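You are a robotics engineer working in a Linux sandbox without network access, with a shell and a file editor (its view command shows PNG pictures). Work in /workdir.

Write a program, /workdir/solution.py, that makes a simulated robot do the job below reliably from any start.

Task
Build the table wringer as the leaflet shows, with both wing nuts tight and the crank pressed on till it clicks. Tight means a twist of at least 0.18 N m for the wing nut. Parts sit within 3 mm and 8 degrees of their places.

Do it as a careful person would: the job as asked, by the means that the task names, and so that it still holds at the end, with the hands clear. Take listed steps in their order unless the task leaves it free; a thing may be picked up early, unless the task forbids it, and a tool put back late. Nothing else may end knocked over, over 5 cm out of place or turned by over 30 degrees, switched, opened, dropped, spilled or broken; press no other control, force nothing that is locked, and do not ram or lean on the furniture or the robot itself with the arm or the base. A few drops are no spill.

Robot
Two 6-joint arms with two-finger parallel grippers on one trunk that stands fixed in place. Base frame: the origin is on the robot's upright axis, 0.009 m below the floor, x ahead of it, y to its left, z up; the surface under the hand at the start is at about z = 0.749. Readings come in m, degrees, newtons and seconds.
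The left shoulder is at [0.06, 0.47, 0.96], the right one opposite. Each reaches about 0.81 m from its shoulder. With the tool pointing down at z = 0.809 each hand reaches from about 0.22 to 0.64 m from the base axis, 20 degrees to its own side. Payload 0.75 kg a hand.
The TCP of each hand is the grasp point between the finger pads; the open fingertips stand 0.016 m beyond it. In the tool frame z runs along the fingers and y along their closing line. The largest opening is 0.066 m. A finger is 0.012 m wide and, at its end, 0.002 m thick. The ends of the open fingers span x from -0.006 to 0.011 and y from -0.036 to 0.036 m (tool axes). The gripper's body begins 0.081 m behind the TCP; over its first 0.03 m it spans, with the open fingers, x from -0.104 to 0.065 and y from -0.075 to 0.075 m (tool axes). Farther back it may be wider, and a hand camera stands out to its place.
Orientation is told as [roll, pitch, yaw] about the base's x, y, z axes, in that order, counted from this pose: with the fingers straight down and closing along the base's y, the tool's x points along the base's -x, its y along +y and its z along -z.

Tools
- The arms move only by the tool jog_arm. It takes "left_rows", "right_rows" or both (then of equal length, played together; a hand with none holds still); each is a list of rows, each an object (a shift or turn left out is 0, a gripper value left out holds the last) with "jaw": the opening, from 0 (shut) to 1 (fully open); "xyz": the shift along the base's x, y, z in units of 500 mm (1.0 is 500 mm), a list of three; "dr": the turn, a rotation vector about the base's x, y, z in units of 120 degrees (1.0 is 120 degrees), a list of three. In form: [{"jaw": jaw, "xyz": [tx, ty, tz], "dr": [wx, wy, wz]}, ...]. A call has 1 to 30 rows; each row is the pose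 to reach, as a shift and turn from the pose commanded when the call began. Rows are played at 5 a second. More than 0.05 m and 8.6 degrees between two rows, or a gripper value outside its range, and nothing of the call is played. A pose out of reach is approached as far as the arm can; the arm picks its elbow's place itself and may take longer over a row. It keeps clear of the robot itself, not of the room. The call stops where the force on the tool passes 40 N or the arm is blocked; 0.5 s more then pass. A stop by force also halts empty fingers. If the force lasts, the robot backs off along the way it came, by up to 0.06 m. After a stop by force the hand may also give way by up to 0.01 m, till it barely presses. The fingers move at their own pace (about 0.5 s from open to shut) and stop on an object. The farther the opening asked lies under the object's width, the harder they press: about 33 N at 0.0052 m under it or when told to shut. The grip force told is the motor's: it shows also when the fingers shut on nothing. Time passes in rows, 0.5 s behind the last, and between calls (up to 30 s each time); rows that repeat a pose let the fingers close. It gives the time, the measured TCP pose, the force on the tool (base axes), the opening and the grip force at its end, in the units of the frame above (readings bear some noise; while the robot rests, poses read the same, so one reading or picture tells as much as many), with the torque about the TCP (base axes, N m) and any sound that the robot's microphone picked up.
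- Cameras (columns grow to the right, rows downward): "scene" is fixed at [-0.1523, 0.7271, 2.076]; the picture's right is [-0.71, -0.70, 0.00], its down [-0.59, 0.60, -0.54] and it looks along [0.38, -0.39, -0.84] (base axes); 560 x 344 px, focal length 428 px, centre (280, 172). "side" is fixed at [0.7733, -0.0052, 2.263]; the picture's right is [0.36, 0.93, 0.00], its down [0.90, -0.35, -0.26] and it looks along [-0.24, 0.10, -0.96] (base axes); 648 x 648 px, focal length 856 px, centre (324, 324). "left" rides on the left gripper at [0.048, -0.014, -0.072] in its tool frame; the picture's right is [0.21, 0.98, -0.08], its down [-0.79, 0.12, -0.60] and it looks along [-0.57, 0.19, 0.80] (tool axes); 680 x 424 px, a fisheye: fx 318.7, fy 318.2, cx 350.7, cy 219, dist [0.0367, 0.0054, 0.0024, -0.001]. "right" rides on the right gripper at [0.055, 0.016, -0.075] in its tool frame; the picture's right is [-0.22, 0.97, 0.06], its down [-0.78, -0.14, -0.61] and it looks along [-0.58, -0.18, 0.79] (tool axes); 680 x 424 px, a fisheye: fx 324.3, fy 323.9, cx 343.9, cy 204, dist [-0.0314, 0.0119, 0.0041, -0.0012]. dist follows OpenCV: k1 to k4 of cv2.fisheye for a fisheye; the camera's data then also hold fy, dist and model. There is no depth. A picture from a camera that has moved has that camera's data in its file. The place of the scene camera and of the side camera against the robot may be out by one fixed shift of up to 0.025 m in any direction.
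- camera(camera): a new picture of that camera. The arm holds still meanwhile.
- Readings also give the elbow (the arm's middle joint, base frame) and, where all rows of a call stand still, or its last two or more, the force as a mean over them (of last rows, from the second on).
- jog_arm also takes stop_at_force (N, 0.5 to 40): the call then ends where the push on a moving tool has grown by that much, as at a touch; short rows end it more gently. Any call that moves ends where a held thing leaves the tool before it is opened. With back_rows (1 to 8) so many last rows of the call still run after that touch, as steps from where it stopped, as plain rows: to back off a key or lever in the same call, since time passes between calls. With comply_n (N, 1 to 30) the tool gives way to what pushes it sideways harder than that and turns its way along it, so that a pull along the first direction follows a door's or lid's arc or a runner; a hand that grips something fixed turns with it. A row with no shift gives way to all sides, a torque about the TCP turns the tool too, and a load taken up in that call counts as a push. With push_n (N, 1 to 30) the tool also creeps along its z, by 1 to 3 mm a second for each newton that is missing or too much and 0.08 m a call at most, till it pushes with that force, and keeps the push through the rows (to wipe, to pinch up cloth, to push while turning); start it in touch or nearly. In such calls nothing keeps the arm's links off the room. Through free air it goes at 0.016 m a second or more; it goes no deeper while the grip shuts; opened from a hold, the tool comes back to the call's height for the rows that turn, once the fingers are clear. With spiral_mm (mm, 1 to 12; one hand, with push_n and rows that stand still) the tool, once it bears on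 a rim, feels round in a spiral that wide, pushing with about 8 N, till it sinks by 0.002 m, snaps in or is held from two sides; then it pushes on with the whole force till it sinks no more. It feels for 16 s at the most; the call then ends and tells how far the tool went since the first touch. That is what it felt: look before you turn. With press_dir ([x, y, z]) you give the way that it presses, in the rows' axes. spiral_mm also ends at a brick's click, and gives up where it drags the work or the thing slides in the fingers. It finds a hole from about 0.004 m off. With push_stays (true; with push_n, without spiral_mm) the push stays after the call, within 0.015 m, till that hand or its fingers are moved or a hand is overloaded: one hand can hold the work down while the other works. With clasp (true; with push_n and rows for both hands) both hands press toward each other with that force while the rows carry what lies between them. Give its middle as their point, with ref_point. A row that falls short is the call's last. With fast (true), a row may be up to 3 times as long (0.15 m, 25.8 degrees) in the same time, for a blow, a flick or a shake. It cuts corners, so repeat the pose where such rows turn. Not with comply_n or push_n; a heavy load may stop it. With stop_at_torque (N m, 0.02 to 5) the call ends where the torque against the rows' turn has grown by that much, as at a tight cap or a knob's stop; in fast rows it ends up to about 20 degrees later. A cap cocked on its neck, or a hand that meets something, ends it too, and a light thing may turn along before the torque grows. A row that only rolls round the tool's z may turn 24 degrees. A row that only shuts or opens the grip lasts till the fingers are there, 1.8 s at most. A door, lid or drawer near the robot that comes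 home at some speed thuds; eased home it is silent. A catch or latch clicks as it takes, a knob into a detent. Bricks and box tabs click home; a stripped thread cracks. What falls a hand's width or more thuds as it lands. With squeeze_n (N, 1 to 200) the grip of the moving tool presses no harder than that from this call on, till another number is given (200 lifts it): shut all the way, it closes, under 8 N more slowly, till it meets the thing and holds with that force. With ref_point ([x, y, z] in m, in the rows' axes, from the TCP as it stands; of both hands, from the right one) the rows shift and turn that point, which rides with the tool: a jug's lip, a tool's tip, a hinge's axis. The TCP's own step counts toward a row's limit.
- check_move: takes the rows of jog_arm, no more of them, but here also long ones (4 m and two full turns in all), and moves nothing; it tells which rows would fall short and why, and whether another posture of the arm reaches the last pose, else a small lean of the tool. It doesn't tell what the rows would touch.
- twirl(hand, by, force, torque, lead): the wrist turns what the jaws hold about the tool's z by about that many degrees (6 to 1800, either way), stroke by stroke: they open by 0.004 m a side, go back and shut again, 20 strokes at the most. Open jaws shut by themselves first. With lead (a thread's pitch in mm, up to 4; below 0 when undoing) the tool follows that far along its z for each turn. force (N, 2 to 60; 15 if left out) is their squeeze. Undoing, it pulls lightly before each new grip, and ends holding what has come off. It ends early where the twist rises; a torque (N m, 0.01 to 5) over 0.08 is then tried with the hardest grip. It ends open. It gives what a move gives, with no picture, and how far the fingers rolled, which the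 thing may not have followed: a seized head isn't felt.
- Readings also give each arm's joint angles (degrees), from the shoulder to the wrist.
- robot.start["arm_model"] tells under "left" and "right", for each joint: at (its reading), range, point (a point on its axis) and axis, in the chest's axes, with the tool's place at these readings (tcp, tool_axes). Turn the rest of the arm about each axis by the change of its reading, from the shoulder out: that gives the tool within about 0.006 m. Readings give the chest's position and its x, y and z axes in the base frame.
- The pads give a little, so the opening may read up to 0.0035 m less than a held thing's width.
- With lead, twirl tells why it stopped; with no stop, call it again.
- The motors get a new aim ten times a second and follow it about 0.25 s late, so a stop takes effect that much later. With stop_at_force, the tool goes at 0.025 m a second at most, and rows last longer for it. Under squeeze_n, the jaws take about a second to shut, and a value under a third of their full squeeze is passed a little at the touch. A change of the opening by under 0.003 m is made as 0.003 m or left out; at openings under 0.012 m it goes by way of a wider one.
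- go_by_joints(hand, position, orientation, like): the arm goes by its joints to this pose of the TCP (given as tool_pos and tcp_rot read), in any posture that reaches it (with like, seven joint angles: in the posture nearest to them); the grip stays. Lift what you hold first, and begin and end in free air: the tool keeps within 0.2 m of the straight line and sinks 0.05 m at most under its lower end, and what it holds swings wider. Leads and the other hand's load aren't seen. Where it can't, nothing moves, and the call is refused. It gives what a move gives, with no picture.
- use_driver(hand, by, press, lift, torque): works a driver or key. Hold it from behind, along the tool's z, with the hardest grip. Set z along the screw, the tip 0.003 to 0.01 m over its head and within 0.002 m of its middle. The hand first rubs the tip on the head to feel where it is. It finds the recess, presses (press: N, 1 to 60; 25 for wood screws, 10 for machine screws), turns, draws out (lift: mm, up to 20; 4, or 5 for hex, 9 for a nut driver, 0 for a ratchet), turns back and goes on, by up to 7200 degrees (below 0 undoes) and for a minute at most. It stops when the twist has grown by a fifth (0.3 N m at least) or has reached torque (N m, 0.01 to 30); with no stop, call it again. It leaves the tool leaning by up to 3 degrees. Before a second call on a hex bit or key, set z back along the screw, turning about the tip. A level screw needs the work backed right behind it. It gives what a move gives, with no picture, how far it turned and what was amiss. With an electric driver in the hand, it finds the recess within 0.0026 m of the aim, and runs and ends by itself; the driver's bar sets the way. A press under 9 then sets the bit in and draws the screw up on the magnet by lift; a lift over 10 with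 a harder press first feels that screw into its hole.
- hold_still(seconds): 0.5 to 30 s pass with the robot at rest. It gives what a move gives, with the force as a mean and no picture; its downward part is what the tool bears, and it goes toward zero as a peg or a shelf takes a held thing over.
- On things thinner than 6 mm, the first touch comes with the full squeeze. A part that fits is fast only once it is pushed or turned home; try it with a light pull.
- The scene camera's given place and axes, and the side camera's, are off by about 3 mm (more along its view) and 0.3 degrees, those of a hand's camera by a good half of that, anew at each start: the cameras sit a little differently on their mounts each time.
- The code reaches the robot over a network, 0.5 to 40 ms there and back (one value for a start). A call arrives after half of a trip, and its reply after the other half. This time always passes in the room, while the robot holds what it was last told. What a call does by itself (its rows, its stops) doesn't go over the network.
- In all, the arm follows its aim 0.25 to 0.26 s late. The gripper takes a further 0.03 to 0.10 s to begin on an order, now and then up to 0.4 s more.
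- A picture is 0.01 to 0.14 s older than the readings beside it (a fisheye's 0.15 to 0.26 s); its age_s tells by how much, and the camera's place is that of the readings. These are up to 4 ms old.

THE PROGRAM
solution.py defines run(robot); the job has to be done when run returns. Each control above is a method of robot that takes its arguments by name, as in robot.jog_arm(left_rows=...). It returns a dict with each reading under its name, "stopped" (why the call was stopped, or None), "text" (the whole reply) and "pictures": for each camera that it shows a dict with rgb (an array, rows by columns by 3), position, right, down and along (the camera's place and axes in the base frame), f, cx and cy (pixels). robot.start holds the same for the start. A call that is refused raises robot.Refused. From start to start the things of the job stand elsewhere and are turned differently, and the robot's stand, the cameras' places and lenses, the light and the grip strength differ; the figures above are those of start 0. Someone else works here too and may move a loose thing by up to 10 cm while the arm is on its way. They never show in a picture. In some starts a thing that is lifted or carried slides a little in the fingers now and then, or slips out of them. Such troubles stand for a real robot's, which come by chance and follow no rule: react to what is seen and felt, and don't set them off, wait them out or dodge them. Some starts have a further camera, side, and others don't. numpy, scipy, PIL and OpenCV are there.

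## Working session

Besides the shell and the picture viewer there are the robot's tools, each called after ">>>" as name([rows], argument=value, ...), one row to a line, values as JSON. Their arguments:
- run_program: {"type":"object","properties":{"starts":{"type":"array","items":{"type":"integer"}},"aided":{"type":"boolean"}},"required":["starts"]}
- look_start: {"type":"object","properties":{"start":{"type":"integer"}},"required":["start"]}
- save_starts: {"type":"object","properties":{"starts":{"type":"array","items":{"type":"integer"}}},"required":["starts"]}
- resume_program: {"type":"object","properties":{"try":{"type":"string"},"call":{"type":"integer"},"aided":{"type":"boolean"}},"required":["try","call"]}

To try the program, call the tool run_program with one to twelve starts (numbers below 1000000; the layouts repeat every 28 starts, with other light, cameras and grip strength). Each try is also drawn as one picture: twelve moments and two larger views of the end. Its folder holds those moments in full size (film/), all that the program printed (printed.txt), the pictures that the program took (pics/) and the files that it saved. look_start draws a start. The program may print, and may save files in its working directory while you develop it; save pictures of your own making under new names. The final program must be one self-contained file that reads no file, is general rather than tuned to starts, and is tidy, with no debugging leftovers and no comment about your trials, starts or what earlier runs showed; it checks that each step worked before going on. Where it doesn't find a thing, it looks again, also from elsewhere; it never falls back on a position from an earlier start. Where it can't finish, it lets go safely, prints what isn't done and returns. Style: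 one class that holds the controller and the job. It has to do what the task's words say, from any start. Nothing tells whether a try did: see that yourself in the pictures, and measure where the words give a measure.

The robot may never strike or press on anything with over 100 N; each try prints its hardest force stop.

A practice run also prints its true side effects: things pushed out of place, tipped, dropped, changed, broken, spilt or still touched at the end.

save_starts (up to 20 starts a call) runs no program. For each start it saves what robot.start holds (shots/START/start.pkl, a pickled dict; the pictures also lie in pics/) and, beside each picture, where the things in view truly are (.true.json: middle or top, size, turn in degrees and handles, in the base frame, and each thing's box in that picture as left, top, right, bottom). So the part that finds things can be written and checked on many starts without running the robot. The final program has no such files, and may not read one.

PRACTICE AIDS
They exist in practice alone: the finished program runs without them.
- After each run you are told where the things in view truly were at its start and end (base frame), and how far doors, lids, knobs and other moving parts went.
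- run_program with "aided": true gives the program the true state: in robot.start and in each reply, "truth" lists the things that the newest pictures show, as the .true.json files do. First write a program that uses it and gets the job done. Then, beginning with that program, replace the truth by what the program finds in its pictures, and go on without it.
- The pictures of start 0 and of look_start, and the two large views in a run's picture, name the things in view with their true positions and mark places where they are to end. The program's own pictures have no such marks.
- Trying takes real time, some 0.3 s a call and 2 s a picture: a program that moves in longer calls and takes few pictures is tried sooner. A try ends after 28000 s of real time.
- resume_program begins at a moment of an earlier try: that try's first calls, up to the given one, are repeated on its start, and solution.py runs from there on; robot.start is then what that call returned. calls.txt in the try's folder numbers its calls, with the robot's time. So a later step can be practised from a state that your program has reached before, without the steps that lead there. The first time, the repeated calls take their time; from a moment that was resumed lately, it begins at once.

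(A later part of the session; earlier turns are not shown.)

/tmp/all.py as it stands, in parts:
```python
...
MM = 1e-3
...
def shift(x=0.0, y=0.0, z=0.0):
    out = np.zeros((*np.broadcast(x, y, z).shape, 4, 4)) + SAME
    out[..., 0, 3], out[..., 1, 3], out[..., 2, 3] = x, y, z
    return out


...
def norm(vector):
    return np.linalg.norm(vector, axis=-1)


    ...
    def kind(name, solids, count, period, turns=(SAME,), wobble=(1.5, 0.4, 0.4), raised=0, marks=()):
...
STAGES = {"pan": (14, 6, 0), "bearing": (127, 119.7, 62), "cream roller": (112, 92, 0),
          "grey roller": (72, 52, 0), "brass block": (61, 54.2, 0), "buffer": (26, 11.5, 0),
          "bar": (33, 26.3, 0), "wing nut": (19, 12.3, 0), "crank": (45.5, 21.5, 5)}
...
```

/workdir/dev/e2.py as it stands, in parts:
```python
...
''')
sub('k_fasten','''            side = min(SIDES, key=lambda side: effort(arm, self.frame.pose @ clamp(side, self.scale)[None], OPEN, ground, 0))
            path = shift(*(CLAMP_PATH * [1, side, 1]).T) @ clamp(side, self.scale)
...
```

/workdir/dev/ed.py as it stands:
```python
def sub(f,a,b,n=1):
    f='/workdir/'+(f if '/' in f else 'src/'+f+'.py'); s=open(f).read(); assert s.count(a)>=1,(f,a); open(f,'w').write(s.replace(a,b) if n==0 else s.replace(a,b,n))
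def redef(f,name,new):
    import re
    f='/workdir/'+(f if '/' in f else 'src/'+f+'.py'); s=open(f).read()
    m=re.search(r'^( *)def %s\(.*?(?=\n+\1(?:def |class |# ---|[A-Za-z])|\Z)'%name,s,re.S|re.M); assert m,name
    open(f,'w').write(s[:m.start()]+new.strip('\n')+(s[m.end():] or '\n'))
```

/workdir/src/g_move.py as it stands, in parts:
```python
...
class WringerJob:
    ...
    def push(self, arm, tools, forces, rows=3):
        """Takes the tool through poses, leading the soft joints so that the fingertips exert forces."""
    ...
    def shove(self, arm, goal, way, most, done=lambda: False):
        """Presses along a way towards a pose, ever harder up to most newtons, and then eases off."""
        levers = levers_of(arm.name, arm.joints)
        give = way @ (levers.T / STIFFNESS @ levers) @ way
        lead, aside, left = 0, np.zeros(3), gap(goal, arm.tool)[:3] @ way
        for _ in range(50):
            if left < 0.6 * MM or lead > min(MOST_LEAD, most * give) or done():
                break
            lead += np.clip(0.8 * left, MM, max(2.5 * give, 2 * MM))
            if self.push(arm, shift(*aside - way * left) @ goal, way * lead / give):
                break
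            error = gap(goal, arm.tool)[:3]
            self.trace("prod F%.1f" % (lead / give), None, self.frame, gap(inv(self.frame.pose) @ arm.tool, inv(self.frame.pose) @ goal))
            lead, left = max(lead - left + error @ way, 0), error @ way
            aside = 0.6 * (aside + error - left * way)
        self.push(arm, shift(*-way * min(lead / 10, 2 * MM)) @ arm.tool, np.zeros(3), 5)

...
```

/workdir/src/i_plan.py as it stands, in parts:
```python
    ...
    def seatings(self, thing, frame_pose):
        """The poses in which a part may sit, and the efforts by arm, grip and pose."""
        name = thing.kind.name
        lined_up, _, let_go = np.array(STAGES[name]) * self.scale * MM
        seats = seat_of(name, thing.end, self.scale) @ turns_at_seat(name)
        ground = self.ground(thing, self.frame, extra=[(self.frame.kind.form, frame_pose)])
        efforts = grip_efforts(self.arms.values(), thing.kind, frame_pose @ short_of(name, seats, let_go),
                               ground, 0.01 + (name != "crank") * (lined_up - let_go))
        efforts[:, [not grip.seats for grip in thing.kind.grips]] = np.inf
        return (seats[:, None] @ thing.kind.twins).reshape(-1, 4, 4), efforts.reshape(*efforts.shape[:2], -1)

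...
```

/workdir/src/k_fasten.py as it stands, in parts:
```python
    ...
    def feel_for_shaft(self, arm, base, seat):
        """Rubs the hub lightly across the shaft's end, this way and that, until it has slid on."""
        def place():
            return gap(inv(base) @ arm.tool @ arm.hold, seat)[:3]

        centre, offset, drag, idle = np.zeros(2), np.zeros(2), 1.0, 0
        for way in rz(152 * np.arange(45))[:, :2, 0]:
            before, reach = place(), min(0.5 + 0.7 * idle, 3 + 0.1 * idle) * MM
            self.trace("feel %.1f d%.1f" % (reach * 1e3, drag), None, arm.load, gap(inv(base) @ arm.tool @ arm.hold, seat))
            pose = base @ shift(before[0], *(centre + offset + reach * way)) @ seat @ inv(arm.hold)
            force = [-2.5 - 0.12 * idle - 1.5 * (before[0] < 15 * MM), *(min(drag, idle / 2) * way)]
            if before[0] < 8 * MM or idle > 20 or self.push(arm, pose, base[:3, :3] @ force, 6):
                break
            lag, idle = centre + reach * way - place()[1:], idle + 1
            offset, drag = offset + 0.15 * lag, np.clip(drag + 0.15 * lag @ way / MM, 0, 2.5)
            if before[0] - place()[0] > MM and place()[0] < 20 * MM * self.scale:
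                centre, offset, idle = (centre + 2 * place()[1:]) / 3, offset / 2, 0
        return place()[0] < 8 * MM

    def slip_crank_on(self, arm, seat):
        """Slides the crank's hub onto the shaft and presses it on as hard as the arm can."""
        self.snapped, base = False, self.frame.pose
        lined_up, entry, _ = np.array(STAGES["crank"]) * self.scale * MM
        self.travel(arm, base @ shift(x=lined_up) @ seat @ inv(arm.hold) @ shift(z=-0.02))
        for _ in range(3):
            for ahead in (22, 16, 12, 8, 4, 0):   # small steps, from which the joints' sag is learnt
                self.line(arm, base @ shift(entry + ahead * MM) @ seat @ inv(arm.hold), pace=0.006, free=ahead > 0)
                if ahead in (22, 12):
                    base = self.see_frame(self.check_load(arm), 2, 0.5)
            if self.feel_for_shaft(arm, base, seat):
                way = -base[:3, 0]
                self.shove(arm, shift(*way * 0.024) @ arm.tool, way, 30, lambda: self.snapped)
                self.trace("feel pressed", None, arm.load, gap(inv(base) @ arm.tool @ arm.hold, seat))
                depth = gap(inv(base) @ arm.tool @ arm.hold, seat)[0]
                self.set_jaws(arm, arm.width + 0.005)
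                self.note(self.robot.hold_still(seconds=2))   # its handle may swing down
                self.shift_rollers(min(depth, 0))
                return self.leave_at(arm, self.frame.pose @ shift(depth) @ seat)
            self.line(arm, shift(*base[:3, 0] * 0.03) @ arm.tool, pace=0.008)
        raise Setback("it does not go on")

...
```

```bash
cd /workdir && grep -v "frame frame\|lying\|seated\|load cr\|grasp" runs/049_start0/out.txt | sed 's/  */ /g' | sed -E 's/(\[ ?[-0-9.]+ [-0-9.]+ [-0-9.]+)[^]]*\]/\1]/' | cut -c1-110
```

```text
 785 1167 resumed /workdir/runs/043_start0/ck_cran1_785.pkl
 785 1167 == checkpoint cran1 cpu 0
 785 1167 LEG crank right cost 9.8 at [ 590.7 -186.3 761.2] tilt 22 [ 354.3 -140.6 762.1]
 800 1190 down crank [ 1.4 0.8 -1.8] 
 802 1192 LEG crank left cost 3.9 at [ 307.6 -119.4 760.6] tilt 32 seat
 822 1222 feel 0.5 d1.0 crank [21.4 -0.7 0.7] T eng -0.8 yz [21.3 15. ] tilt 92 cream -0.6 grey 0.7
 823 1224 feel 0.5 d0.8 crank [19.7 1.8 1.2] T eng -0.2 yz [23.4 15. ] tilt 92 cream -0.6 grey 0.7
 824 1226 feel 1.2 d0.9 crank [19. 1.8 1.6] T eng 1.3 yz [23.5 15. ] tilt 92 cream -0.6 grey 0.7
 825 1228 feel 1.9 d1.0 crank [18.5 1.9 0.3] T eng 1.9 yz [24.2 14. ] tilt 92 cream -0.6 grey 0.7
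 826 1229 feel 2.6 d1.1 crank [18.2 0.5 1.9] T eng 0.6 yz [22.1 16. ] tilt 92 cream -1.3 grey 0.7
 827 1231 feel 0.5 d1.3 crank [15.5 -0.3 0.] T eng 4.1 yz [21.5 14. ] tilt 92 cream -1.3 grey 0.7
 828 1233 feel 0.5 d1.3 crank [12.9 0.2 1.2] T eng 6.2 yz [22.3 15. ] tilt 92 cream -1.3 grey 0.7
 829 1234 feel 0.5 d1.4 crank [11.4 0.4 1.] T eng 7.6 yz [22.3 15. ] tilt 92 cream -1.3 grey 0.7
 830 1236 feel 0.5 d1.4 crank [9.5 1.1 1.1] T eng 9.7 yz [23.1 15. ] tilt 92 cream -1.3 grey 0.7
 831 1238 feel 0.5 d1.4 crank [ 8. 1. 1.4] T eng 11.2 yz [22.4 15. ] tilt 92 cream -2.0 grey 0.7
 832 1240 feel 0.5 d1.4 crank [ 5.1 1.5 0.9] T eng 13.3 yz [23.2 15. ] tilt 92 cream -2.0 grey 0.7
 833 1241 prod F2.5 frame [23.6 -0. 0.] T eng 14.0 yz [23.9 15. ] tilt 92 cream -2.0 grey 0.7
 834 1242 prod F4.7 frame [19.4 -0.8 0.7] T eng 18.3 yz [22.7 15. ] tilt 92 cream -2.0 grey 0.7
 835 1243 prod F3.0 frame [18.9 -1. 0.4] T eng 18.3 yz [22.7 15. ] tilt 92 cream -2.0 grey 0.7
 836 1244 prod F5.0 frame [18.5 -1.2 0.2] T eng 19.0 yz [22. 15.] tilt 91 cream -2.0 grey 0.7
 837 1245 prod F7.2 frame [17.9 -1.1 0.2] T eng 19.7 yz [22.7 15. ] tilt 91 cream -2.0 grey 0.7
 838 1246 prod F9.1 frame [17.4 -0.9 0.2] T eng 20.4 yz [22.7 16. ] tilt 91 cream -2.7 grey -0.7
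 839 1248 prod F11.1 frame [17. -0.7 0.2] T eng 20.4 yz [22.7 16. ] tilt 90 cream -2.7 grey -0.7
 840 1249 prod F13.2 frame [16.4 -0.6 0.4] T eng 20.4 yz [23.5 16. ] tilt 90 cream -3.4 grey -0.7
 841 1250 prod F15.0 frame [15.9 -0.4 0.3] T eng 20.4 yz [23.5 16. ] tilt 90 cream -3.4 grey -1.5
 842 1251 prod F17.1 frame [14.8 -0.3 -0.] T eng 20.4 yz [23.5 16. ] tilt 90 cream -4.8 grey -2.1
 843 1252 prod F18.5 frame [10.5 0.1 0.8] T eng 20.4 yz [23.7 17. ] tilt 90 cream -9.1 grey -6.4
 844 1253 prod F16.8 frame [10.4 -0.5 0.2] T eng 20.4 yz [23.7 16. ] tilt 90 cream -9.1 grey -6.4
 845 1254 prod F19.2 frame [10.4 -0.5 0.2] T eng 20.4 yz [23.7 16. ] tilt 90 cream -9.1 grey -6.4
 846 1255 prod F21.7 frame [10.2 -0.5 0.1] T eng 20.4 yz [23.7 16. ] tilt 90 cream -9.1 grey -6.4
 847 1257 prod F24.0 frame [10.2 -0.5 0.1] T eng 20.4 yz [23.7 16. ] tilt 90 cream -9.1 grey -6.4
 848 1258 prod F26.5 frame [10.1 -0.5 0.1] T eng 20.4 yz [23.7 16. ] tilt 90 cream -9.1 grey -6.4
 849 1259 prod F28.9 frame [ 9.9 -0.5 0.1] T eng 20.4 yz [23.7 16. ] tilt 90 cream -9.1 grey -6.4
 850 1260 prod F31.3 frame [ 9.9 -0.4 0.1] T eng 20.4 yz [23.7 16. ] tilt 90 cream -9.1 grey -6.4
 851 1262 feel pressed crank [-6.8 1.5 0.6] T eng 18.2 yz [24.3 16. ] tilt 90 cream -9.1 grey -6.4
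 863 1282 SETBACK it is not seen at its seat
 869 1290 LEG crank left cost 14.0 at [298.4 540.3 761.9] tilt 27 [249.2 753.4 762.1]
 882 1309 down crank [ 2.8 1.7 0.8] 
 884 1311 LEG crank left cost 2.5 at [246.7 702.2 760.6] tilt 32 seat
 901 1336 feel 0.5 d1.0 crank [22.1 2.4 -0.5] T eng -8.9 yz [-11.9 -25. ] tilt 92 cream -9.1 grey -6.4
 902 1338 feel 0.5 d0.6 crank [19.7 2.9 0.5] T eng -6.8 yz [-11.2 -24. ] tilt 92 cream -9.1 grey -6.4
 903 1340 feel 0.5 d0.9 crank [17.2 3.7 0.8] T eng -4.0 yz [-11.1 -24. ] tilt 93 cream -9.1 grey -6.4
 904 1342 feel 0.5 d0.9 crank [13.3 4. 0.7] T eng -0.5 yz [-10.3 -24. ] tilt 93 cream -9.1 grey -6.4
 905 1343 feel 0.5 d0.9 crank [11.1 2.5 1.] T eng 2.4 yz [-11.6 -24. ] tilt 93 cream -9.1 grey -6.4
 906 1345 feel 1.2 d0.9 crank [10.4 2.2 0.6] T eng 2.4 yz [-11.6 -24. ] tilt 93 cream -9.1 grey -6.4
 907 1347 feel 1.9 d1.2 crank [10.3 2.2 0.9] T eng 2.4 yz [-11.6 -24. ] tilt 92 cream -9.1 grey -6.4
 908 1348 feel 0.5 d1.1 crank [ 6.4 0.4 0.7] T eng 6.6 yz [-12.9 -24. ] tilt 93 cream -9.1 grey -6.4
 909 1350 prod F2.5 frame [21.3 0.1 0.2] T eng 9.5 yz [-12.8 -24. ] tilt 93 cream -9.1 grey -6.4
 910 1351 prod F2.5 frame [20.1 0.1 -0.1] T eng 11.6 yz [-13.4 -24. ] tilt 93 cream -9.1 grey -6.4
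 911 1352 prod F3.7 frame [16.2 0.1 0.5] T eng 14.4 yz [-13.3 -24. ] tilt 93 cream -9.1 grey -6.4
 912 1353 prod F2.5 frame [13.8 -0.3 0.2] T eng 17.3 yz [-13.2 -24. ] tilt 93 cream -9.1 grey -6.4
 913 1354 prod F2.5 frame [12.6 -0.5 0.2] T eng 18.0 yz [-13.9 -24. ] tilt 93 cream -9.1 grey -6.4
 914 1355 prod F3.8 frame [12.3 -0.3 0.2] T eng 18.7 yz [-13.2 -24. ] tilt 93 cream -9.1 grey -6.4
 915 1356 prod F5.9 frame [10.4 0.3 -0.] T eng 20.1 yz [-13.1 -24. ] tilt 91 cream -9.1 grey -6.4
 916 1358 prod F6.5 frame [ 9.7 -0.1 0.] T eng 20.8 yz [-13.8 -23. ] tilt 90 cream -9.1 grey -6.4
 917 1359 prod F8.2 frame [ 9.4 -0.1 -0.1] T eng 20.8 yz [-13.8 -23. ] tilt 90 cream -9.1 grey -6.4
 918 1360 prod F10.4 frame [ 9.4 -0.1 -0.1] T eng 20.8 yz [-13.8 -23. ] tilt 90 cream -9.1 grey -6.4
 919 1361 prod F12.9 frame [ 9.3 -0.1 0.] T eng 20.8 yz [-13.8 -23. ] tilt 90 cream -9.1 grey -6.4
 920 1362 prod F15.3 frame [ 9.3 -0.1 0.] T eng 20.8 yz [-13.8 -23. ] tilt 90 cream -9.1 grey -6.4
 921 1363 prod F17.8 frame [ 9.3 -0.1 0.] T eng 20.8 yz [-13.8 -23. ] tilt 90 cream -9.1 grey -6.4
 922 1364 prod F20.3 frame [ 9.2 -0. 0.] T eng 20.8 yz [-13.8 -23. ] tilt 90 cream -9.1 grey -6.4
 923 1365 prod F22.7 frame [ 9.1 0. 0.] T eng 20.8 yz [-13.8 -23. ] tilt 90 cream -9.1 grey -6.4
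 924 1366 prod F25.1 frame [ 9. -0. 0.] T eng 20.8 yz [-13.8 -23. ] tilt 90 cream -9.1 grey -6.4
 925 1368 prod F27.6 frame [ 9.2 0.2 -0.1] T eng 20.8 yz [-13.8 -23. ] tilt 90 cream -9.1 grey -6.4
 926 1369 prod F30.2 frame [ 8.6 0.3 0.] T eng 20.8 yz [-13.8 -23. ] tilt 90 cream -9.1 grey -6.4
 927 1370 prod F32.1 frame [ 8.2 0.3 0.1] T eng 20.8 yz [-13.8 -23. ] tilt 90 cream -9.1 grey -6.4
 928 1372 feel pressed crank [-8.3 1. 0.3] T eng 20.1 yz [-13.1 -23. ] tilt 90 cream -9.1 grey -6.4
 934 1379 SEAT crank [-1.9 0.6 -0.5] [-3.7 3. -3.1] tilt 97 yaw -69.0 z [0.752, 0.845]
Traceback (most recent call last):
 File "solution.py", line 2634, in run
 try: main(J)
 ~~~~^^^
 File "solution.py", line 2642, in main
 for n,e in steps: J.trace('step',None,None,(n,0,n,e)); J.persist(J.fit_part,n,e)
 ~~~~~~~~~^^^^^^^^^^^^^^^^
 File "solution.py", line 2489, in persist
 if step(*args):
 ~~~~^^^^^^^
 File "solution.py", line 2533, in fit_part
 File "solution.py", line 2420, in press_crank
 self.clamp_crank(crank)
 ~~~~~~~~~~~~~~~~^^^^^^^
 File "solution.py", line 2429, in clamp_crank
 easiest = effort(arm, self.frame.pose @ paths, OPEN, self.surroundings(), 0).max(1).argmin()
 ~~~~~~~~~~~~~~~~~^^
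 File "solution.py", line 1955, in surroundings
 return self.ground(self.frame, *(thing for thing in self.things if thing.placed),
 ~~~~~~~~~~~^^^^^^^^^^^^^^^^^^^^^^^^^^^^^^^^^^^^^^^^^^^^^^^^^^^^^^^^^^^^^^^
 File "solution.py", line 1955, in <genexpr>
 return self.ground(self.frame, *(thing for thing in self.things if thing.placed),
 ^^^^^^^^^^^^
AttributeError: 'types.SimpleNamespace' object has no attribute 'placed'
 934 1379 == checkpoint end cpu 17
```

```bash
cd /workdir/dev && python - <<'E'
from ed import *
sub('i_plan','if thing.placed),','if thing.kind.name in STAGES),')
sub('i_plan','''        return (seats[:, None] @ thing.kind.twins)''','''        if name == "crank":   # let go with its handle high, it would swing off
            efforts += 7 * np.maximum(seats[:, 2, :1] + 0.6, 0)
        return (seats[:, None] @ thing.kind.twins)''')
sub('k_fasten','way, 30, lambda','way, 44, lambda')
sub('g_move','''        self.push(arm, shift(*-way * min(lead / 10, 2 * MM)) @ arm.tool, np.zeros(3), 5)''','''        self.push(arm, arm.tool, way * min(0.15 * lead / give, 5), 5)''')
sub('g_move','''"prod F%.1f" % (lead / give)''','''"prod F%.1f r%.0f/%.0f" % (lead / give, -way @ self.reply["left_ft_force"], norm(np.array(self.reply["left_ft_force"])))''')
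sub('k_fasten','centre, offset, idle = (centre + 2 * place()[1:]) / 3, offset / 2, 0','centre, offset, idle = centre + min(0.1 + 0.2 * idle, 0.7) * (place()[1:] - centre), offset / 2, 0')
E
cat > cr <<'E'
#!/bin/bash
grep -v "frame frame\|lying\|seated\|load \|grasp" /workdir/runs/$1/out.txt | sed 's/  */ /g' | sed -E 's/(\[ ?[-0-9.]+ [-0-9.]+ [-0-9.]+)[^]]*\]/\1]/; s/yz \[[^]]*\] //' | cut -c1-110
E
chmod +x cr; ./rs 3 1 043_start0/cran1 043_start35/cran1 043_start15/wing1 043_start37/plac
```

```text
runs/043_start0/ck_cran1_785.pkl
runs/043_start35/ck_cran1_855.pkl
runs/043_start15/ck_wing1_573.pkl
runs/043_start37/ck_plac_70.pkl
```

>>> resume_program(try="043_start0", call=785, aided=true)

```text
start 0: the program ran to its end; ended at 1465 s after 207 calls; force stops 1, the hardest at 41 N; side effects: none; picture: runs/050_start0/film.png
truly, at the start (base frame, m): green wringer frame middle [0.581, 0.189, 0.851], turned 168.0 degrees; white drip pan middle [0.541, 0.429, 0.758], turned 36.0 degrees; wooden bearing block middle [0.248, -0.233, 0.759], turned 80.0 degrees; wooden bearing block middle [0.466, -0.202, 0.759], turned 179.0 degrees; brass pressure block middle [0.308, -0.094, 0.772], turned -63.0 degrees; brass pressure block middle [0.36, -0.154, 0.772], turned 34.0 degrees; red rubber buffer middle [0.314, 0.35, 0.758], turned 101.0 degrees; red rubber buffer middle [0.427, -0.075, 0.758], turned 125.0 degrees; cream drive roller middle [0.346, 0.115, 0.775], turned -11.0 degrees; grey top roller middle [0.275, 0.13, 0.775], turned 178.0 degrees; green top bar middle [0.425, 0.601, 0.756], turned 13.0 degrees; wing nut middle [0.33, -0.216, 0.756], turned -71.0 degrees; wing nut middle [0.413, 0.302, 0.756], turned 124.0 degrees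; green wringer crank middle [0.591, -0.187, 0.762], turned -12.0 degrees; wooden roller rest middle [0.312, 0.128, 0.763], turned -92.0 degrees
truly, at the end (base frame, m): green wringer frame middle [0.45, 0.371, 0.851], turned 137.0 degrees; white drip pan middle [0.45, 0.373, 0.766], turned 137.0 degrees; wooden bearing block middle [0.353, 0.463, 0.818], turned -43.0 degrees; wooden bearing block middle [0.548, 0.279, 0.818], turned -43.0 degrees; brass pressure block middle [0.547, 0.279, 0.894], turned 137.0 degrees; brass pressure block middle [0.352, 0.463, 0.894], turned 137.0 degrees; red rubber buffer middle [0.352, 0.463, 0.917], turned -102.0 degrees; cream drive roller middle [0.447, 0.373, 0.83], turned -134.0 degrees; grey top roller middle [0.455, 0.368, 0.87], turned -134.0 degrees; green top bar middle [0.449, 0.372, 0.935], turned 137.0 degrees; wing nut middle [0.533, 0.264, 0.952], turned -49.0 degrees; wing nut middle [0.337, 0.448, 0.952], turned -165.0 degrees; green wringer crank middle [0.309, 0.515, 0.795], turned -72.0 degrees
```

```bash
cd /workdir && dev/cr 050_start0 | awk '!/feel|prod F/ || NR%2==0'
```

```text
 785 1167 resumed /workdir/runs/043_start0/ck_cran1_785.pkl
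 785 1167 == checkpoint cran1 cpu 0
 785 1167 LEG crank right cost 15.0 at [ 590.7 -186.3 761.2] tilt 22 [ 354.3 -140.6 762.1]
 800 1190 down crank [ 1.3 0. -0.9] 
 802 1193 LEG crank left cost 9.1 at [ 307.6 -119.4 760.6] tilt 39 seat
 823 1225 feel 0.5 d1.0 crank [22.3 1.9 -1.] T eng -1.0 tilt 91 cream -0.6 grey 0.7
 825 1228 feel 0.5 d0.9 crank [18.3 0.4 0.2] T eng 2.6 tilt 91 cream -0.6 grey 0.7
 827 1232 feel 0.5 d1.0 crank [16.6 1.1 1.8] T eng 2.6 tilt 91 cream -2.0 grey 0.7
 829 1235 feel 1.2 d0.8 crank [14.9 1.4 1.4] T eng 4.7 tilt 91 cream -2.0 grey 0.7
 831 1239 feel 1.2 d0.9 crank [12.1 1.4 1.3] T eng 8.2 tilt 91 cream -2.0 grey 0.7
 833 1242 feel 0.5 d1.2 crank [ 9.6 0.5 0.4] T eng 10.4 tilt 92 cream -2.0 grey 0.7
 835 1245 prod F2.5 r1/7 frame [23.9 0. -0.1] T eng 11.8 tilt 91 cream -2.0 grey 0.7
 837 1247 prod F7.0 r4/10 frame [23.2 -0. 0.2] T eng 12.5 tilt 91 cream -2.0 grey 0.7
 839 1250 prod F7.8 r2/3 frame [16.8 0.4 -0.2] T eng 18.9 tilt 91 cream -2.0 grey -0.7
 841 1252 prod F7.9 r7/12 frame [15.5 -0.1 0.2] T eng 19.5 tilt 90 cream -2.7 grey -0.7
 843 1254 prod F10.7 r12/12 frame [14. -1.1 -0.5] T eng 20.3 tilt 90 cream -4.1 grey -1.4
 845 1256 prod F14.2 r9/10 frame [11.1 0.1 -0.2] T eng 21.0 tilt 90 cream -6.2 grey -4.2
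 847 1259 prod F15.8 r14/14 frame [8.6 0.5 0.1] T eng 21.0 tilt 90 cream -9.1 grey -6.4
 849 1261 prod F18.3 r19/20 frame [ 8.4 0. -0.2] T eng 21.0 tilt 90 cream -9.1 grey -6.4
 851 1263 prod F22.9 r24/24 frame [ 8.1 0.2 -0.1] T eng 20.3 tilt 90 cream -9.1 grey -6.4
 853 1266 prod F27.6 r28/28 frame [ 7.8 0.2 -0.] T eng 20.3 tilt 90 cream -9.1 grey -6.4
 855 1268 prod F30.4 r28/28 frame [5. 0.2 0.6] T eng 20.3 tilt 90 cream -9.1 grey -6.4
 857 1270 STOP jog_arm stopped in row 3 (left hand): the force on the tool passed its limit at 41 N (the readi
 871 1293 SETBACK it is not seen at its seat
 877 1302 LEG crank left cost 13.9 at [308.6 533.2 762.1] tilt 20 [186.9 755.6 762.1]
 890 1320 down crank [ 0.1 2.8 0.9] 
 892 1322 LEG crank left cost 2.5 at [234.2 735.6 760.6] tilt 32 seat
 911 1350 feel 0.5 d1.0 crank [21.2 1.2 -0.3] T eng -8.2 tilt 92 cream -9.1 grey -6.4
 913 1354 feel 0.5 d0.8 crank [16.1 0.3 2.3] T eng -2.5 tilt 93 cream -9.1 grey -6.4
 915 1357 feel 1.2 d0.6 crank [12.2 1.4 2.6] T eng 1.7 tilt 92 cream -9.1 grey -6.4
 917 1360 feel 1.2 d0.9 crank [ 7.9 0.7 1.7] T eng 6.0 tilt 92 cream -9.1 grey -6.4
 919 1363 prod F4.9 r2/9 frame [21.8 -0.2 -0.3] T eng 7.4 tilt 92 cream -9.1 grey -6.4
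 921 1365 prod F5.5 r2/4 frame [16.9 0.2 -0.] T eng 13.0 tilt 92 cream -9.1 grey -6.4
 923 1367 prod F5.8 r4/6 frame [14.1 0.5 -0.] T eng 15.1 tilt 92 cream -9.1 grey -6.4
 925 1369 prod F6.8 r4/5 frame [ 9.8 0.3 -0.3] T eng 20.1 tilt 92 cream -9.1 grey -6.4
 927 1372 prod F9.4 r10/11 frame [ 8.1 0.2 0.] T eng 20.8 tilt 90 cream -9.1 grey -6.4
 929 1374 prod F13.6 r14/16 frame [ 7.8 0.1 0.3] T eng 20.8 tilt 90 cream -9.1 grey -6.4
 931 1376 prod F18.5 r18/18 frame [ 7.7 0.1 0.3] T eng 20.8 tilt 90 cream -9.1 grey -6.4
 933 1378 prod F23.3 r24/25 frame [ 7.5 0.1 0.4] T eng 20.8 tilt 90 cream -9.1 grey -6.4
 935 1381 prod F28.1 r25/25 frame [ 7.3 0.2 0.4] T eng 20.8 tilt 90 cream -9.1 grey -6.4
 937 1383 prod F32.0 r30/30 frame [ 6.2 0.2 0.5] T eng 20.8 tilt 90 cream -9.1 grey -6.4
 939 1385 prod F36.7 r34/34 frame [ 5.9 0.2 0.5] T eng 20.8 tilt 90 cream -9.1 grey -6.4
 941 1387 prod F35.7 r35/36 frame [-1.5 0.6 0.7] T eng 20.8 tilt 90 cream -9.1 grey -6.4
 954 1410 SETBACK it is not seen at its seat
 962 1420 LEG crank left cost 22.2 at [296.2 484.4 761.1] tilt 21 [186.9 755.6 762.1]
 964 1424 SETBACK it is not where it was
 970 1430 LEG crank left cost 14.5 at [297.7 495.3 760.4] tilt 30 [186.9 755.6 762.1]
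 972 1434 SETBACK it is not where it was
 980 1443 SETBACK no hand can get at it
 982 1448 SETBACK no hand can get at it
 984 1452 SETBACK no hand can get at it
 986 1455 SETBACK no hand can get at it
 988 1458 SETBACK no hand can get at it
 990 1462 SETBACK no hand can get at it
Traceback (most recent call last):
 File "solution.py", line 2636, in run
 try: main(J)
 ~~~~^^^
 File "solution.py", line 2644, in main
 for n,e in steps: J.trace('step',None,None,(n,0,n,e)); J.persist(J.fit_part,n,e)
 ~~~~~~~~~^^^^^^^^^^^^^^^^
 File "solution.py", line 2497, in persist
 raise Setback(why)
<run_path>.Setback: no hand can get at it
 992 1465 == checkpoint end cpu 43
```

```bash
cd /workdir && ls src dev && wc -l src/* && cat src/k_fasten*
```

```text
dev:
a.png
b.png
base0.py
c1.py
c2.py
c3.py
c4.py
c5.py
c6.py
c7.py
c8.py
c9.py
cal.py
cr
e1.py
e2.py
e3.py
e4.py
ed.py
harness.py
kin.py
lg
lib.py
lo
m1.py
m2.py
m3.py
mk
moves.txt
n1.py
o0.txt
o1.txt
obs18.pkl
off18.pkl
p1.py
p2.py
p7.py
p8.py
p9.py
pall
par
plan_view.py
pv
rs
sb
t1.py
t10.py
t11.py
t12.py
t13.py
t14.py
t15.py
t16.py
t17.py
t18.py
t2.py
t20.py
t21.py
t3.py
t4.py
t5.py
t6.py
t7.py
t8.py
t9.py
tl
tv.py
util.py
x1.py
x2.py
x3.py
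x4.py
x5.py
x6.py
x7.py
x8.py
x9.py
xb.py
xr.py
z1.py

src:
a_geom.py
b_shape.py
c_parts.py
d_arm.py
e_see.py
f_find.py
f_plan.py
f_tow.py
g_move.py
h_look.py
i_plan.py
j_handle.py
k_fasten.py
l_job.py
m_run.py
   144 src/a_geom.py
   144 src/b_shape.py
   226 src/c_parts.py
   133 src/d_arm.py
   242 src/e_see.py
   194 src/f_find.py
   315 src/f_plan.py
    90 src/f_tow.py
   177 src/g_move.py
   281 src/h_look.py
    73 src/i_plan.py
   281 src/j_handle.py
   182 src/k_fasten.py
    76 src/l_job.py
     4 src/m_run.py
  2562 total

    # ------------------------------------------------------------ nuts and crank

    def turn(self, arm, nut, grip, *angles, free=False):
        """Rolls the tool clockwise about a nut's axis; gives the twist that it then exerts."""
        self.line(arm, *nut @ rz(-np.array(angles, float)) @ grip, pace=0.07, free=free)
        return -read_tool(self.reply, arm.name)[:3, 2] @ self.reply[arm.name + "_moment"]

    def start_nut(self, arm, seat):
        """Turns a nut, held by the tips of its wings, onto its stud until it bears a pull."""
        lined_up, entry, _ = np.array(STAGES["wing nut"]) * self.scale * MM
        seats = seat @ rz(np.arange(0, 360, 5))
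        seat = seats[np.abs(solve(arm, self.frame.pose @ seats @ inv(arm.hold))[:, 5] + 155).argmin()]
        for aside in SIDESTEPS:
            aim = shift(*aside) @ seat
            self.travel(arm, self.frame.pose @ shift(z=lined_up + 0.012) @ aim @ inv(arm.hold))
            base = self.line_up(arm, shift(z=lined_up) @ aim)
            pressed, grip = base @ shift(z=entry - 0.008) @ aim, inv(arm.hold)
            angles = np.arange(0, 311, 10)
            free = leeway(solve(arm, shift(z=0.012) @ pressed @ rz(-angles) @ grip)) > -3
            most = angles[np.cumprod(free) > 0].max(initial=0)
            if most < 240:
                raise Setback("it sits askew in the fingers")
            self.lower(arm, base, aim, entry + 0.002, entry - 0.008, pace=0.004)
            self.turn(arm, pressed, grip, most / 3, most * 2 / 3, most)
            resting = arm.tool
            self.line(arm, shift(z=0.01) @ resting, pace=0.006, free=False)
            base = self.see_frame(self.check_load(arm))
            self.trace("pulltest %.1f" % (gap(arm.tool, resting)[2] * 1e3), None, arm.load, misfit("wing nut", inv(base) @ arm.load.pose, shift(z=entry) @ seat))
            if gap(arm.load.pose, base @ seat)[2] < entry + 0.0035:
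                self.line(arm, resting, pace=0.006, free=False)
                return self.leave_at(arm, level(resting @ arm.hold, (base @ seat)[2, 3] + entry - MM))
        raise Setback("its thread does not catch")

    def tighten(self, nut):
        """Runs a nut down by its boss; where that slips, the fingers' edges drive its wings."""
        arm, form, opening = self.arms["left"], nut.kind.form, nut.kind.grips[0].opening
        grip = shift(z=0.0105) @ DOWN @ inv(TIP)
        axis = nut.pose @ rz(solve(arm, nut.pose @ grip)[5])   # angles about it are the wrist's roll
        self.travel(arm, axis @ shift(z=0.03) @ grip, opening)
        view = self.look(arm)
        floor = (self.see_frame(view) @ seat_of("wing nut", nut.end, self.scale))[2, 3]
        found = max((track(view, expect(form, nut.pose @ rz(yaw), (1.5, 1.5, 1.5, 0.3, 0.3, 8)),
                           self.bodies(nut), 300) for yaw in range(0, 180, 20)), key=lambda f: f.score)
        self.trace("nut", view, nut, found)
        roll, twist = wrap(heading(axis[:3, 0]) - heading(found.pose[:3, 0]) + 150, 180) - 60, 0
        self.turn(arm, axis @ shift(z=0.03), grip, roll, free=True)
        for _ in range(22):
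            self.turn(arm, axis, grip, (arm.joints[5] + roll) / 2, roll, free=True)
            self.settle(arm, axis @ rz(-roll) @ grip, 2, 1)
            self.set_jaws(arm, 0)
            self.trace("boss w%.1f" % (arm.width * 1e3), None, nut, gap(arm.tool, shift(z=floor - axis[2, 3]) @ axis @ rz(-roll) @ grip))
            if arm.width < 0.008:
                self.lose(nut)
            if not 0.008 <= arm.width < 0.02:
                raise Setback("the fingers missed its boss")
            twist = 0
            while twist < TIGHT and roll < (60 if twist < SNUG else 152):
                roll += 45 if twist < SNUG else 8
                twist = max(twist, self.turn(arm, axis, grip, roll))
                self.trace("twist %.2f" % twist, None, nut, gap(arm.tool, axis @ rz(-roll) @ grip))
            self.set_jaws(arm, opening)
            nut.pose = axis @ rz(90 - roll + 38 * (twist >= TIGHT))
            if twist >= TIGHT:
                break
            roll -= 180 if twist < SNUG else 195
            axis[2, 3] = max(axis[2, 3] - PITCH / 2, floor)
        self.withdraw(arm, back=0.04)
        return twist >= TIGHT

    def feel_for_shaft(self, arm, base, seat):
        """Rubs the hub lightly across the shaft's end, this way and that, until it has slid on."""
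        def place():
            return gap(inv(base) @ arm.tool @ arm.hold, seat)[:3]

        centre, offset, drag, idle = np.zeros(2), np.zeros(2), 1.0, 0
        for way in rz(152 * np.arange(45))[:, :2, 0]:
            before, reach = place(), min(0.5 + 0.7 * idle, 3 + 0.1 * idle) * MM
            self.trace("feel %.1f d%.1f" % (reach * 1e3, drag), None, arm.load, gap(inv(base) @ arm.tool @ arm.hold, seat))
            pose = base @ shift(before[0], *(centre + offset + reach * way)) @ seat @ inv(arm.hold)
            force = [-2.5 - 0.12 * idle - 1.5 * (before[0] < 15 * MM), *(min(drag, idle / 2) * way)]
            if before[0] < 8 * MM or idle > 20 or self.push(arm, pose, base[:3, :3] @ force, 6):
                break
            lag, idle = centre + reach * way - place()[1:], idle + 1
            offset, drag = offset + 0.15 * lag, np.clip(drag + 0.15 * lag @ way / MM, 0, 2.5)
            if before[0] - place()[0] > MM and place()[0] < 20 * MM * self.scale:
                centre, offset, idle = centre + min(0.1 + 0.2 * idle, 0.7) * (place()[1:] - centre), offset / 2, 0
        return place()[0] < 8 * MM

    def slip_crank_on(self, arm, seat):
        """Slides the crank's hub onto the shaft and presses it on as hard as the arm can."""
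        self.snapped, base = False, self.frame.pose
        lined_up, entry, _ = np.array(STAGES["crank"]) * self.scale * MM
        self.travel(arm, base @ shift(x=lined_up) @ seat @ inv(arm.hold) @ shift(z=-0.02))
        for _ in range(3):
            for ahead in (22, 16, 12, 8, 4, 0):   # small steps, from which the joints' sag is learnt
                self.line(arm, base @ shift(entry + ahead * MM) @ seat @ inv(arm.hold), pace=0.006, free=ahead > 0)
                if ahead in (22, 12):
                    base = self.see_frame(self.check_load(arm), 2, 0.5)
            if self.feel_for_shaft(arm, base, seat):
                way = -base[:3, 0]
                self.shove(arm, shift(*way * 0.024) @ arm.tool, way, 44, lambda: self.snapped)
                self.trace("feel pressed", None, arm.load, gap(inv(base) @ arm.tool @ arm.hold, seat))
                depth = gap(inv(base) @ arm.tool @ arm.hold, seat)[0]
                self.set_jaws(arm, arm.width + 0.005)
                self.note(self.robot.hold_still(seconds=2))   # its handle may swing down
                self.shift_rollers(min(depth, 0))
                return self.leave_at(arm, self.frame.pose @ shift(depth) @ seat)
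            self.line(arm, shift(*base[:3, 0] * 0.03) @ arm.tool, pace=0.008)
        raise Setback("it does not go on")

    def press_crank(self, crank):
        """Sees to it that the crank has clicked home, and that the rollers are back in place."""
        error = self.seat_error(crank)
        if norm(error[1:3]) > 0.005:
            self.lose(crank)
            return False
        if not self.snapped:
            start, goal = HUB_END * self.scale * MM + error[0], (125 * self.scale + 62) * MM
            if start > goal:
                self.prod(1, start, goal, 80.5)
            self.clamp_crank(crank)
        if not self.snapped:
            raise Setback("it does not click home")
        self.persist(self.centre_rollers, tries=24)
        return True

    def clamp_crank(self, crank):
        """Squeezes the crank's hub towards the cheek, with the inner finger holding the shaft."""
        arm, paths = self.arms["left"], clamp_paths(self.scale)
        easiest = effort(arm, self.frame.pose @ paths, OPEN, self.surroundings(), 0).max(1).argmin()
        side, path = SIDES[easiest], paths[easiest]
        self.travel(arm, self.frame.pose @ path[0], OPEN)
        base = self.see_frame(self.look(arm))
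        for tool in base @ path[1:4]:
            self.line(arm, tool, pace=0.005)
        if not self.line(arm, *base @ path[4:-1], pace=0.006, free=False):
            self.trace("clamp at", None, crank, gap(inv(base) @ arm.tool, path[-1]))
            self.push(arm, base @ path[-1], base[:3, :3] @ [0, 6 * side, -24])
            self.set_jaws(arm, 0)
            self.trace("clamp shut %.1f" % (arm.width * 1e3), None, crank, gap(inv(base) @ arm.tool, path[-1]))
            self.set_jaws(arm, OPEN)
        self.push(arm, base @ path[-2], np.zeros(3))
        self.line(arm, *base @ path[[3, 0]], pace=0.01)

    def shift_rollers(self, by):
        """The rollers slide along together."""
        for roller in self.named("cream roller") + self.named("grey roller"):
            roller.pose = shift(*self.frame.pose[:3, 0] * by) @ roller.pose

    def centre_rollers(self):
        """Tells whether the rollers sit; if not, pushes the worse one back by its shaft's end."""
        offs = [self.seat_error(self.named(name)[0])[0] for name in ("cream roller", "grey roller")]
        upper = np.abs(offs).argmax()
        if abs(offs[upper]) < 2 * MM:
            return True
        end, left = np.sign(offs[upper]), np.clip(offs[upper] - np.mean(offs), -1.2 * MM, 1.2 * MM)
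        x = (HUB_END if end > 0 and not upper else 156) * self.scale * MM
        self.prod(end, x + abs(offs[upper]), x + end * left, 80.5 + 40 * upper)
        self.shift_rollers(0.8 * (left - offs[upper]))
        return False

    def prod(self, end, start, goal, height):
        """Pushes what stands out at an end of the wringer from one x to another, by the fingertips."""
        arm, way = self.arms["left"], np.array([-end, 0, 0])
        tools = rz(90 - 90 * end) @ shift(goal, 0, height * self.scale * MM) @ PRODS
        ahead = shift(*-way * (start - goal))
        ends = self.frame.pose @ np.array([SAME, shift(*-way * 0.016) @ ahead])[:, None] @ tools
        ground = self.surroundings(*self.named("crank") * (height > 100))
        costs = effort(arm, ends, 0, ground, 0).max(0) - 3 * tools[:, :3, 2] @ way
        if np.isinf(costs.min()):
            raise Setback("no finger can reach its end")
        tool = tools[costs.argmin()]
        self.travel(arm, ends[1, costs.argmin()] @ shift(z=-0.06), OPEN)
        base = self.see_frame(self.look(arm), 2, 0.5)
        self.set_jaws(arm, 0)
        for back in (0.016, 0.01, 0.006, 0.003, 0):
            self.line(arm, base @ ahead @ shift(*-way * back) @ tool, pace=0.006, free=back > 0.004)
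        self.shove(arm, base @ tool, base[:3, :3] @ way, 24)
        self.trace("prod %.1f" % ((start - goal) * 1e3), None, self.frame, gap(inv(base) @ arm.tool, tool))
        clear = base @ ahead @ shift(*-way * 0.008) @ tool
        self.line(arm, clear, clear @ shift(z=-0.06), pace=0.012)
```

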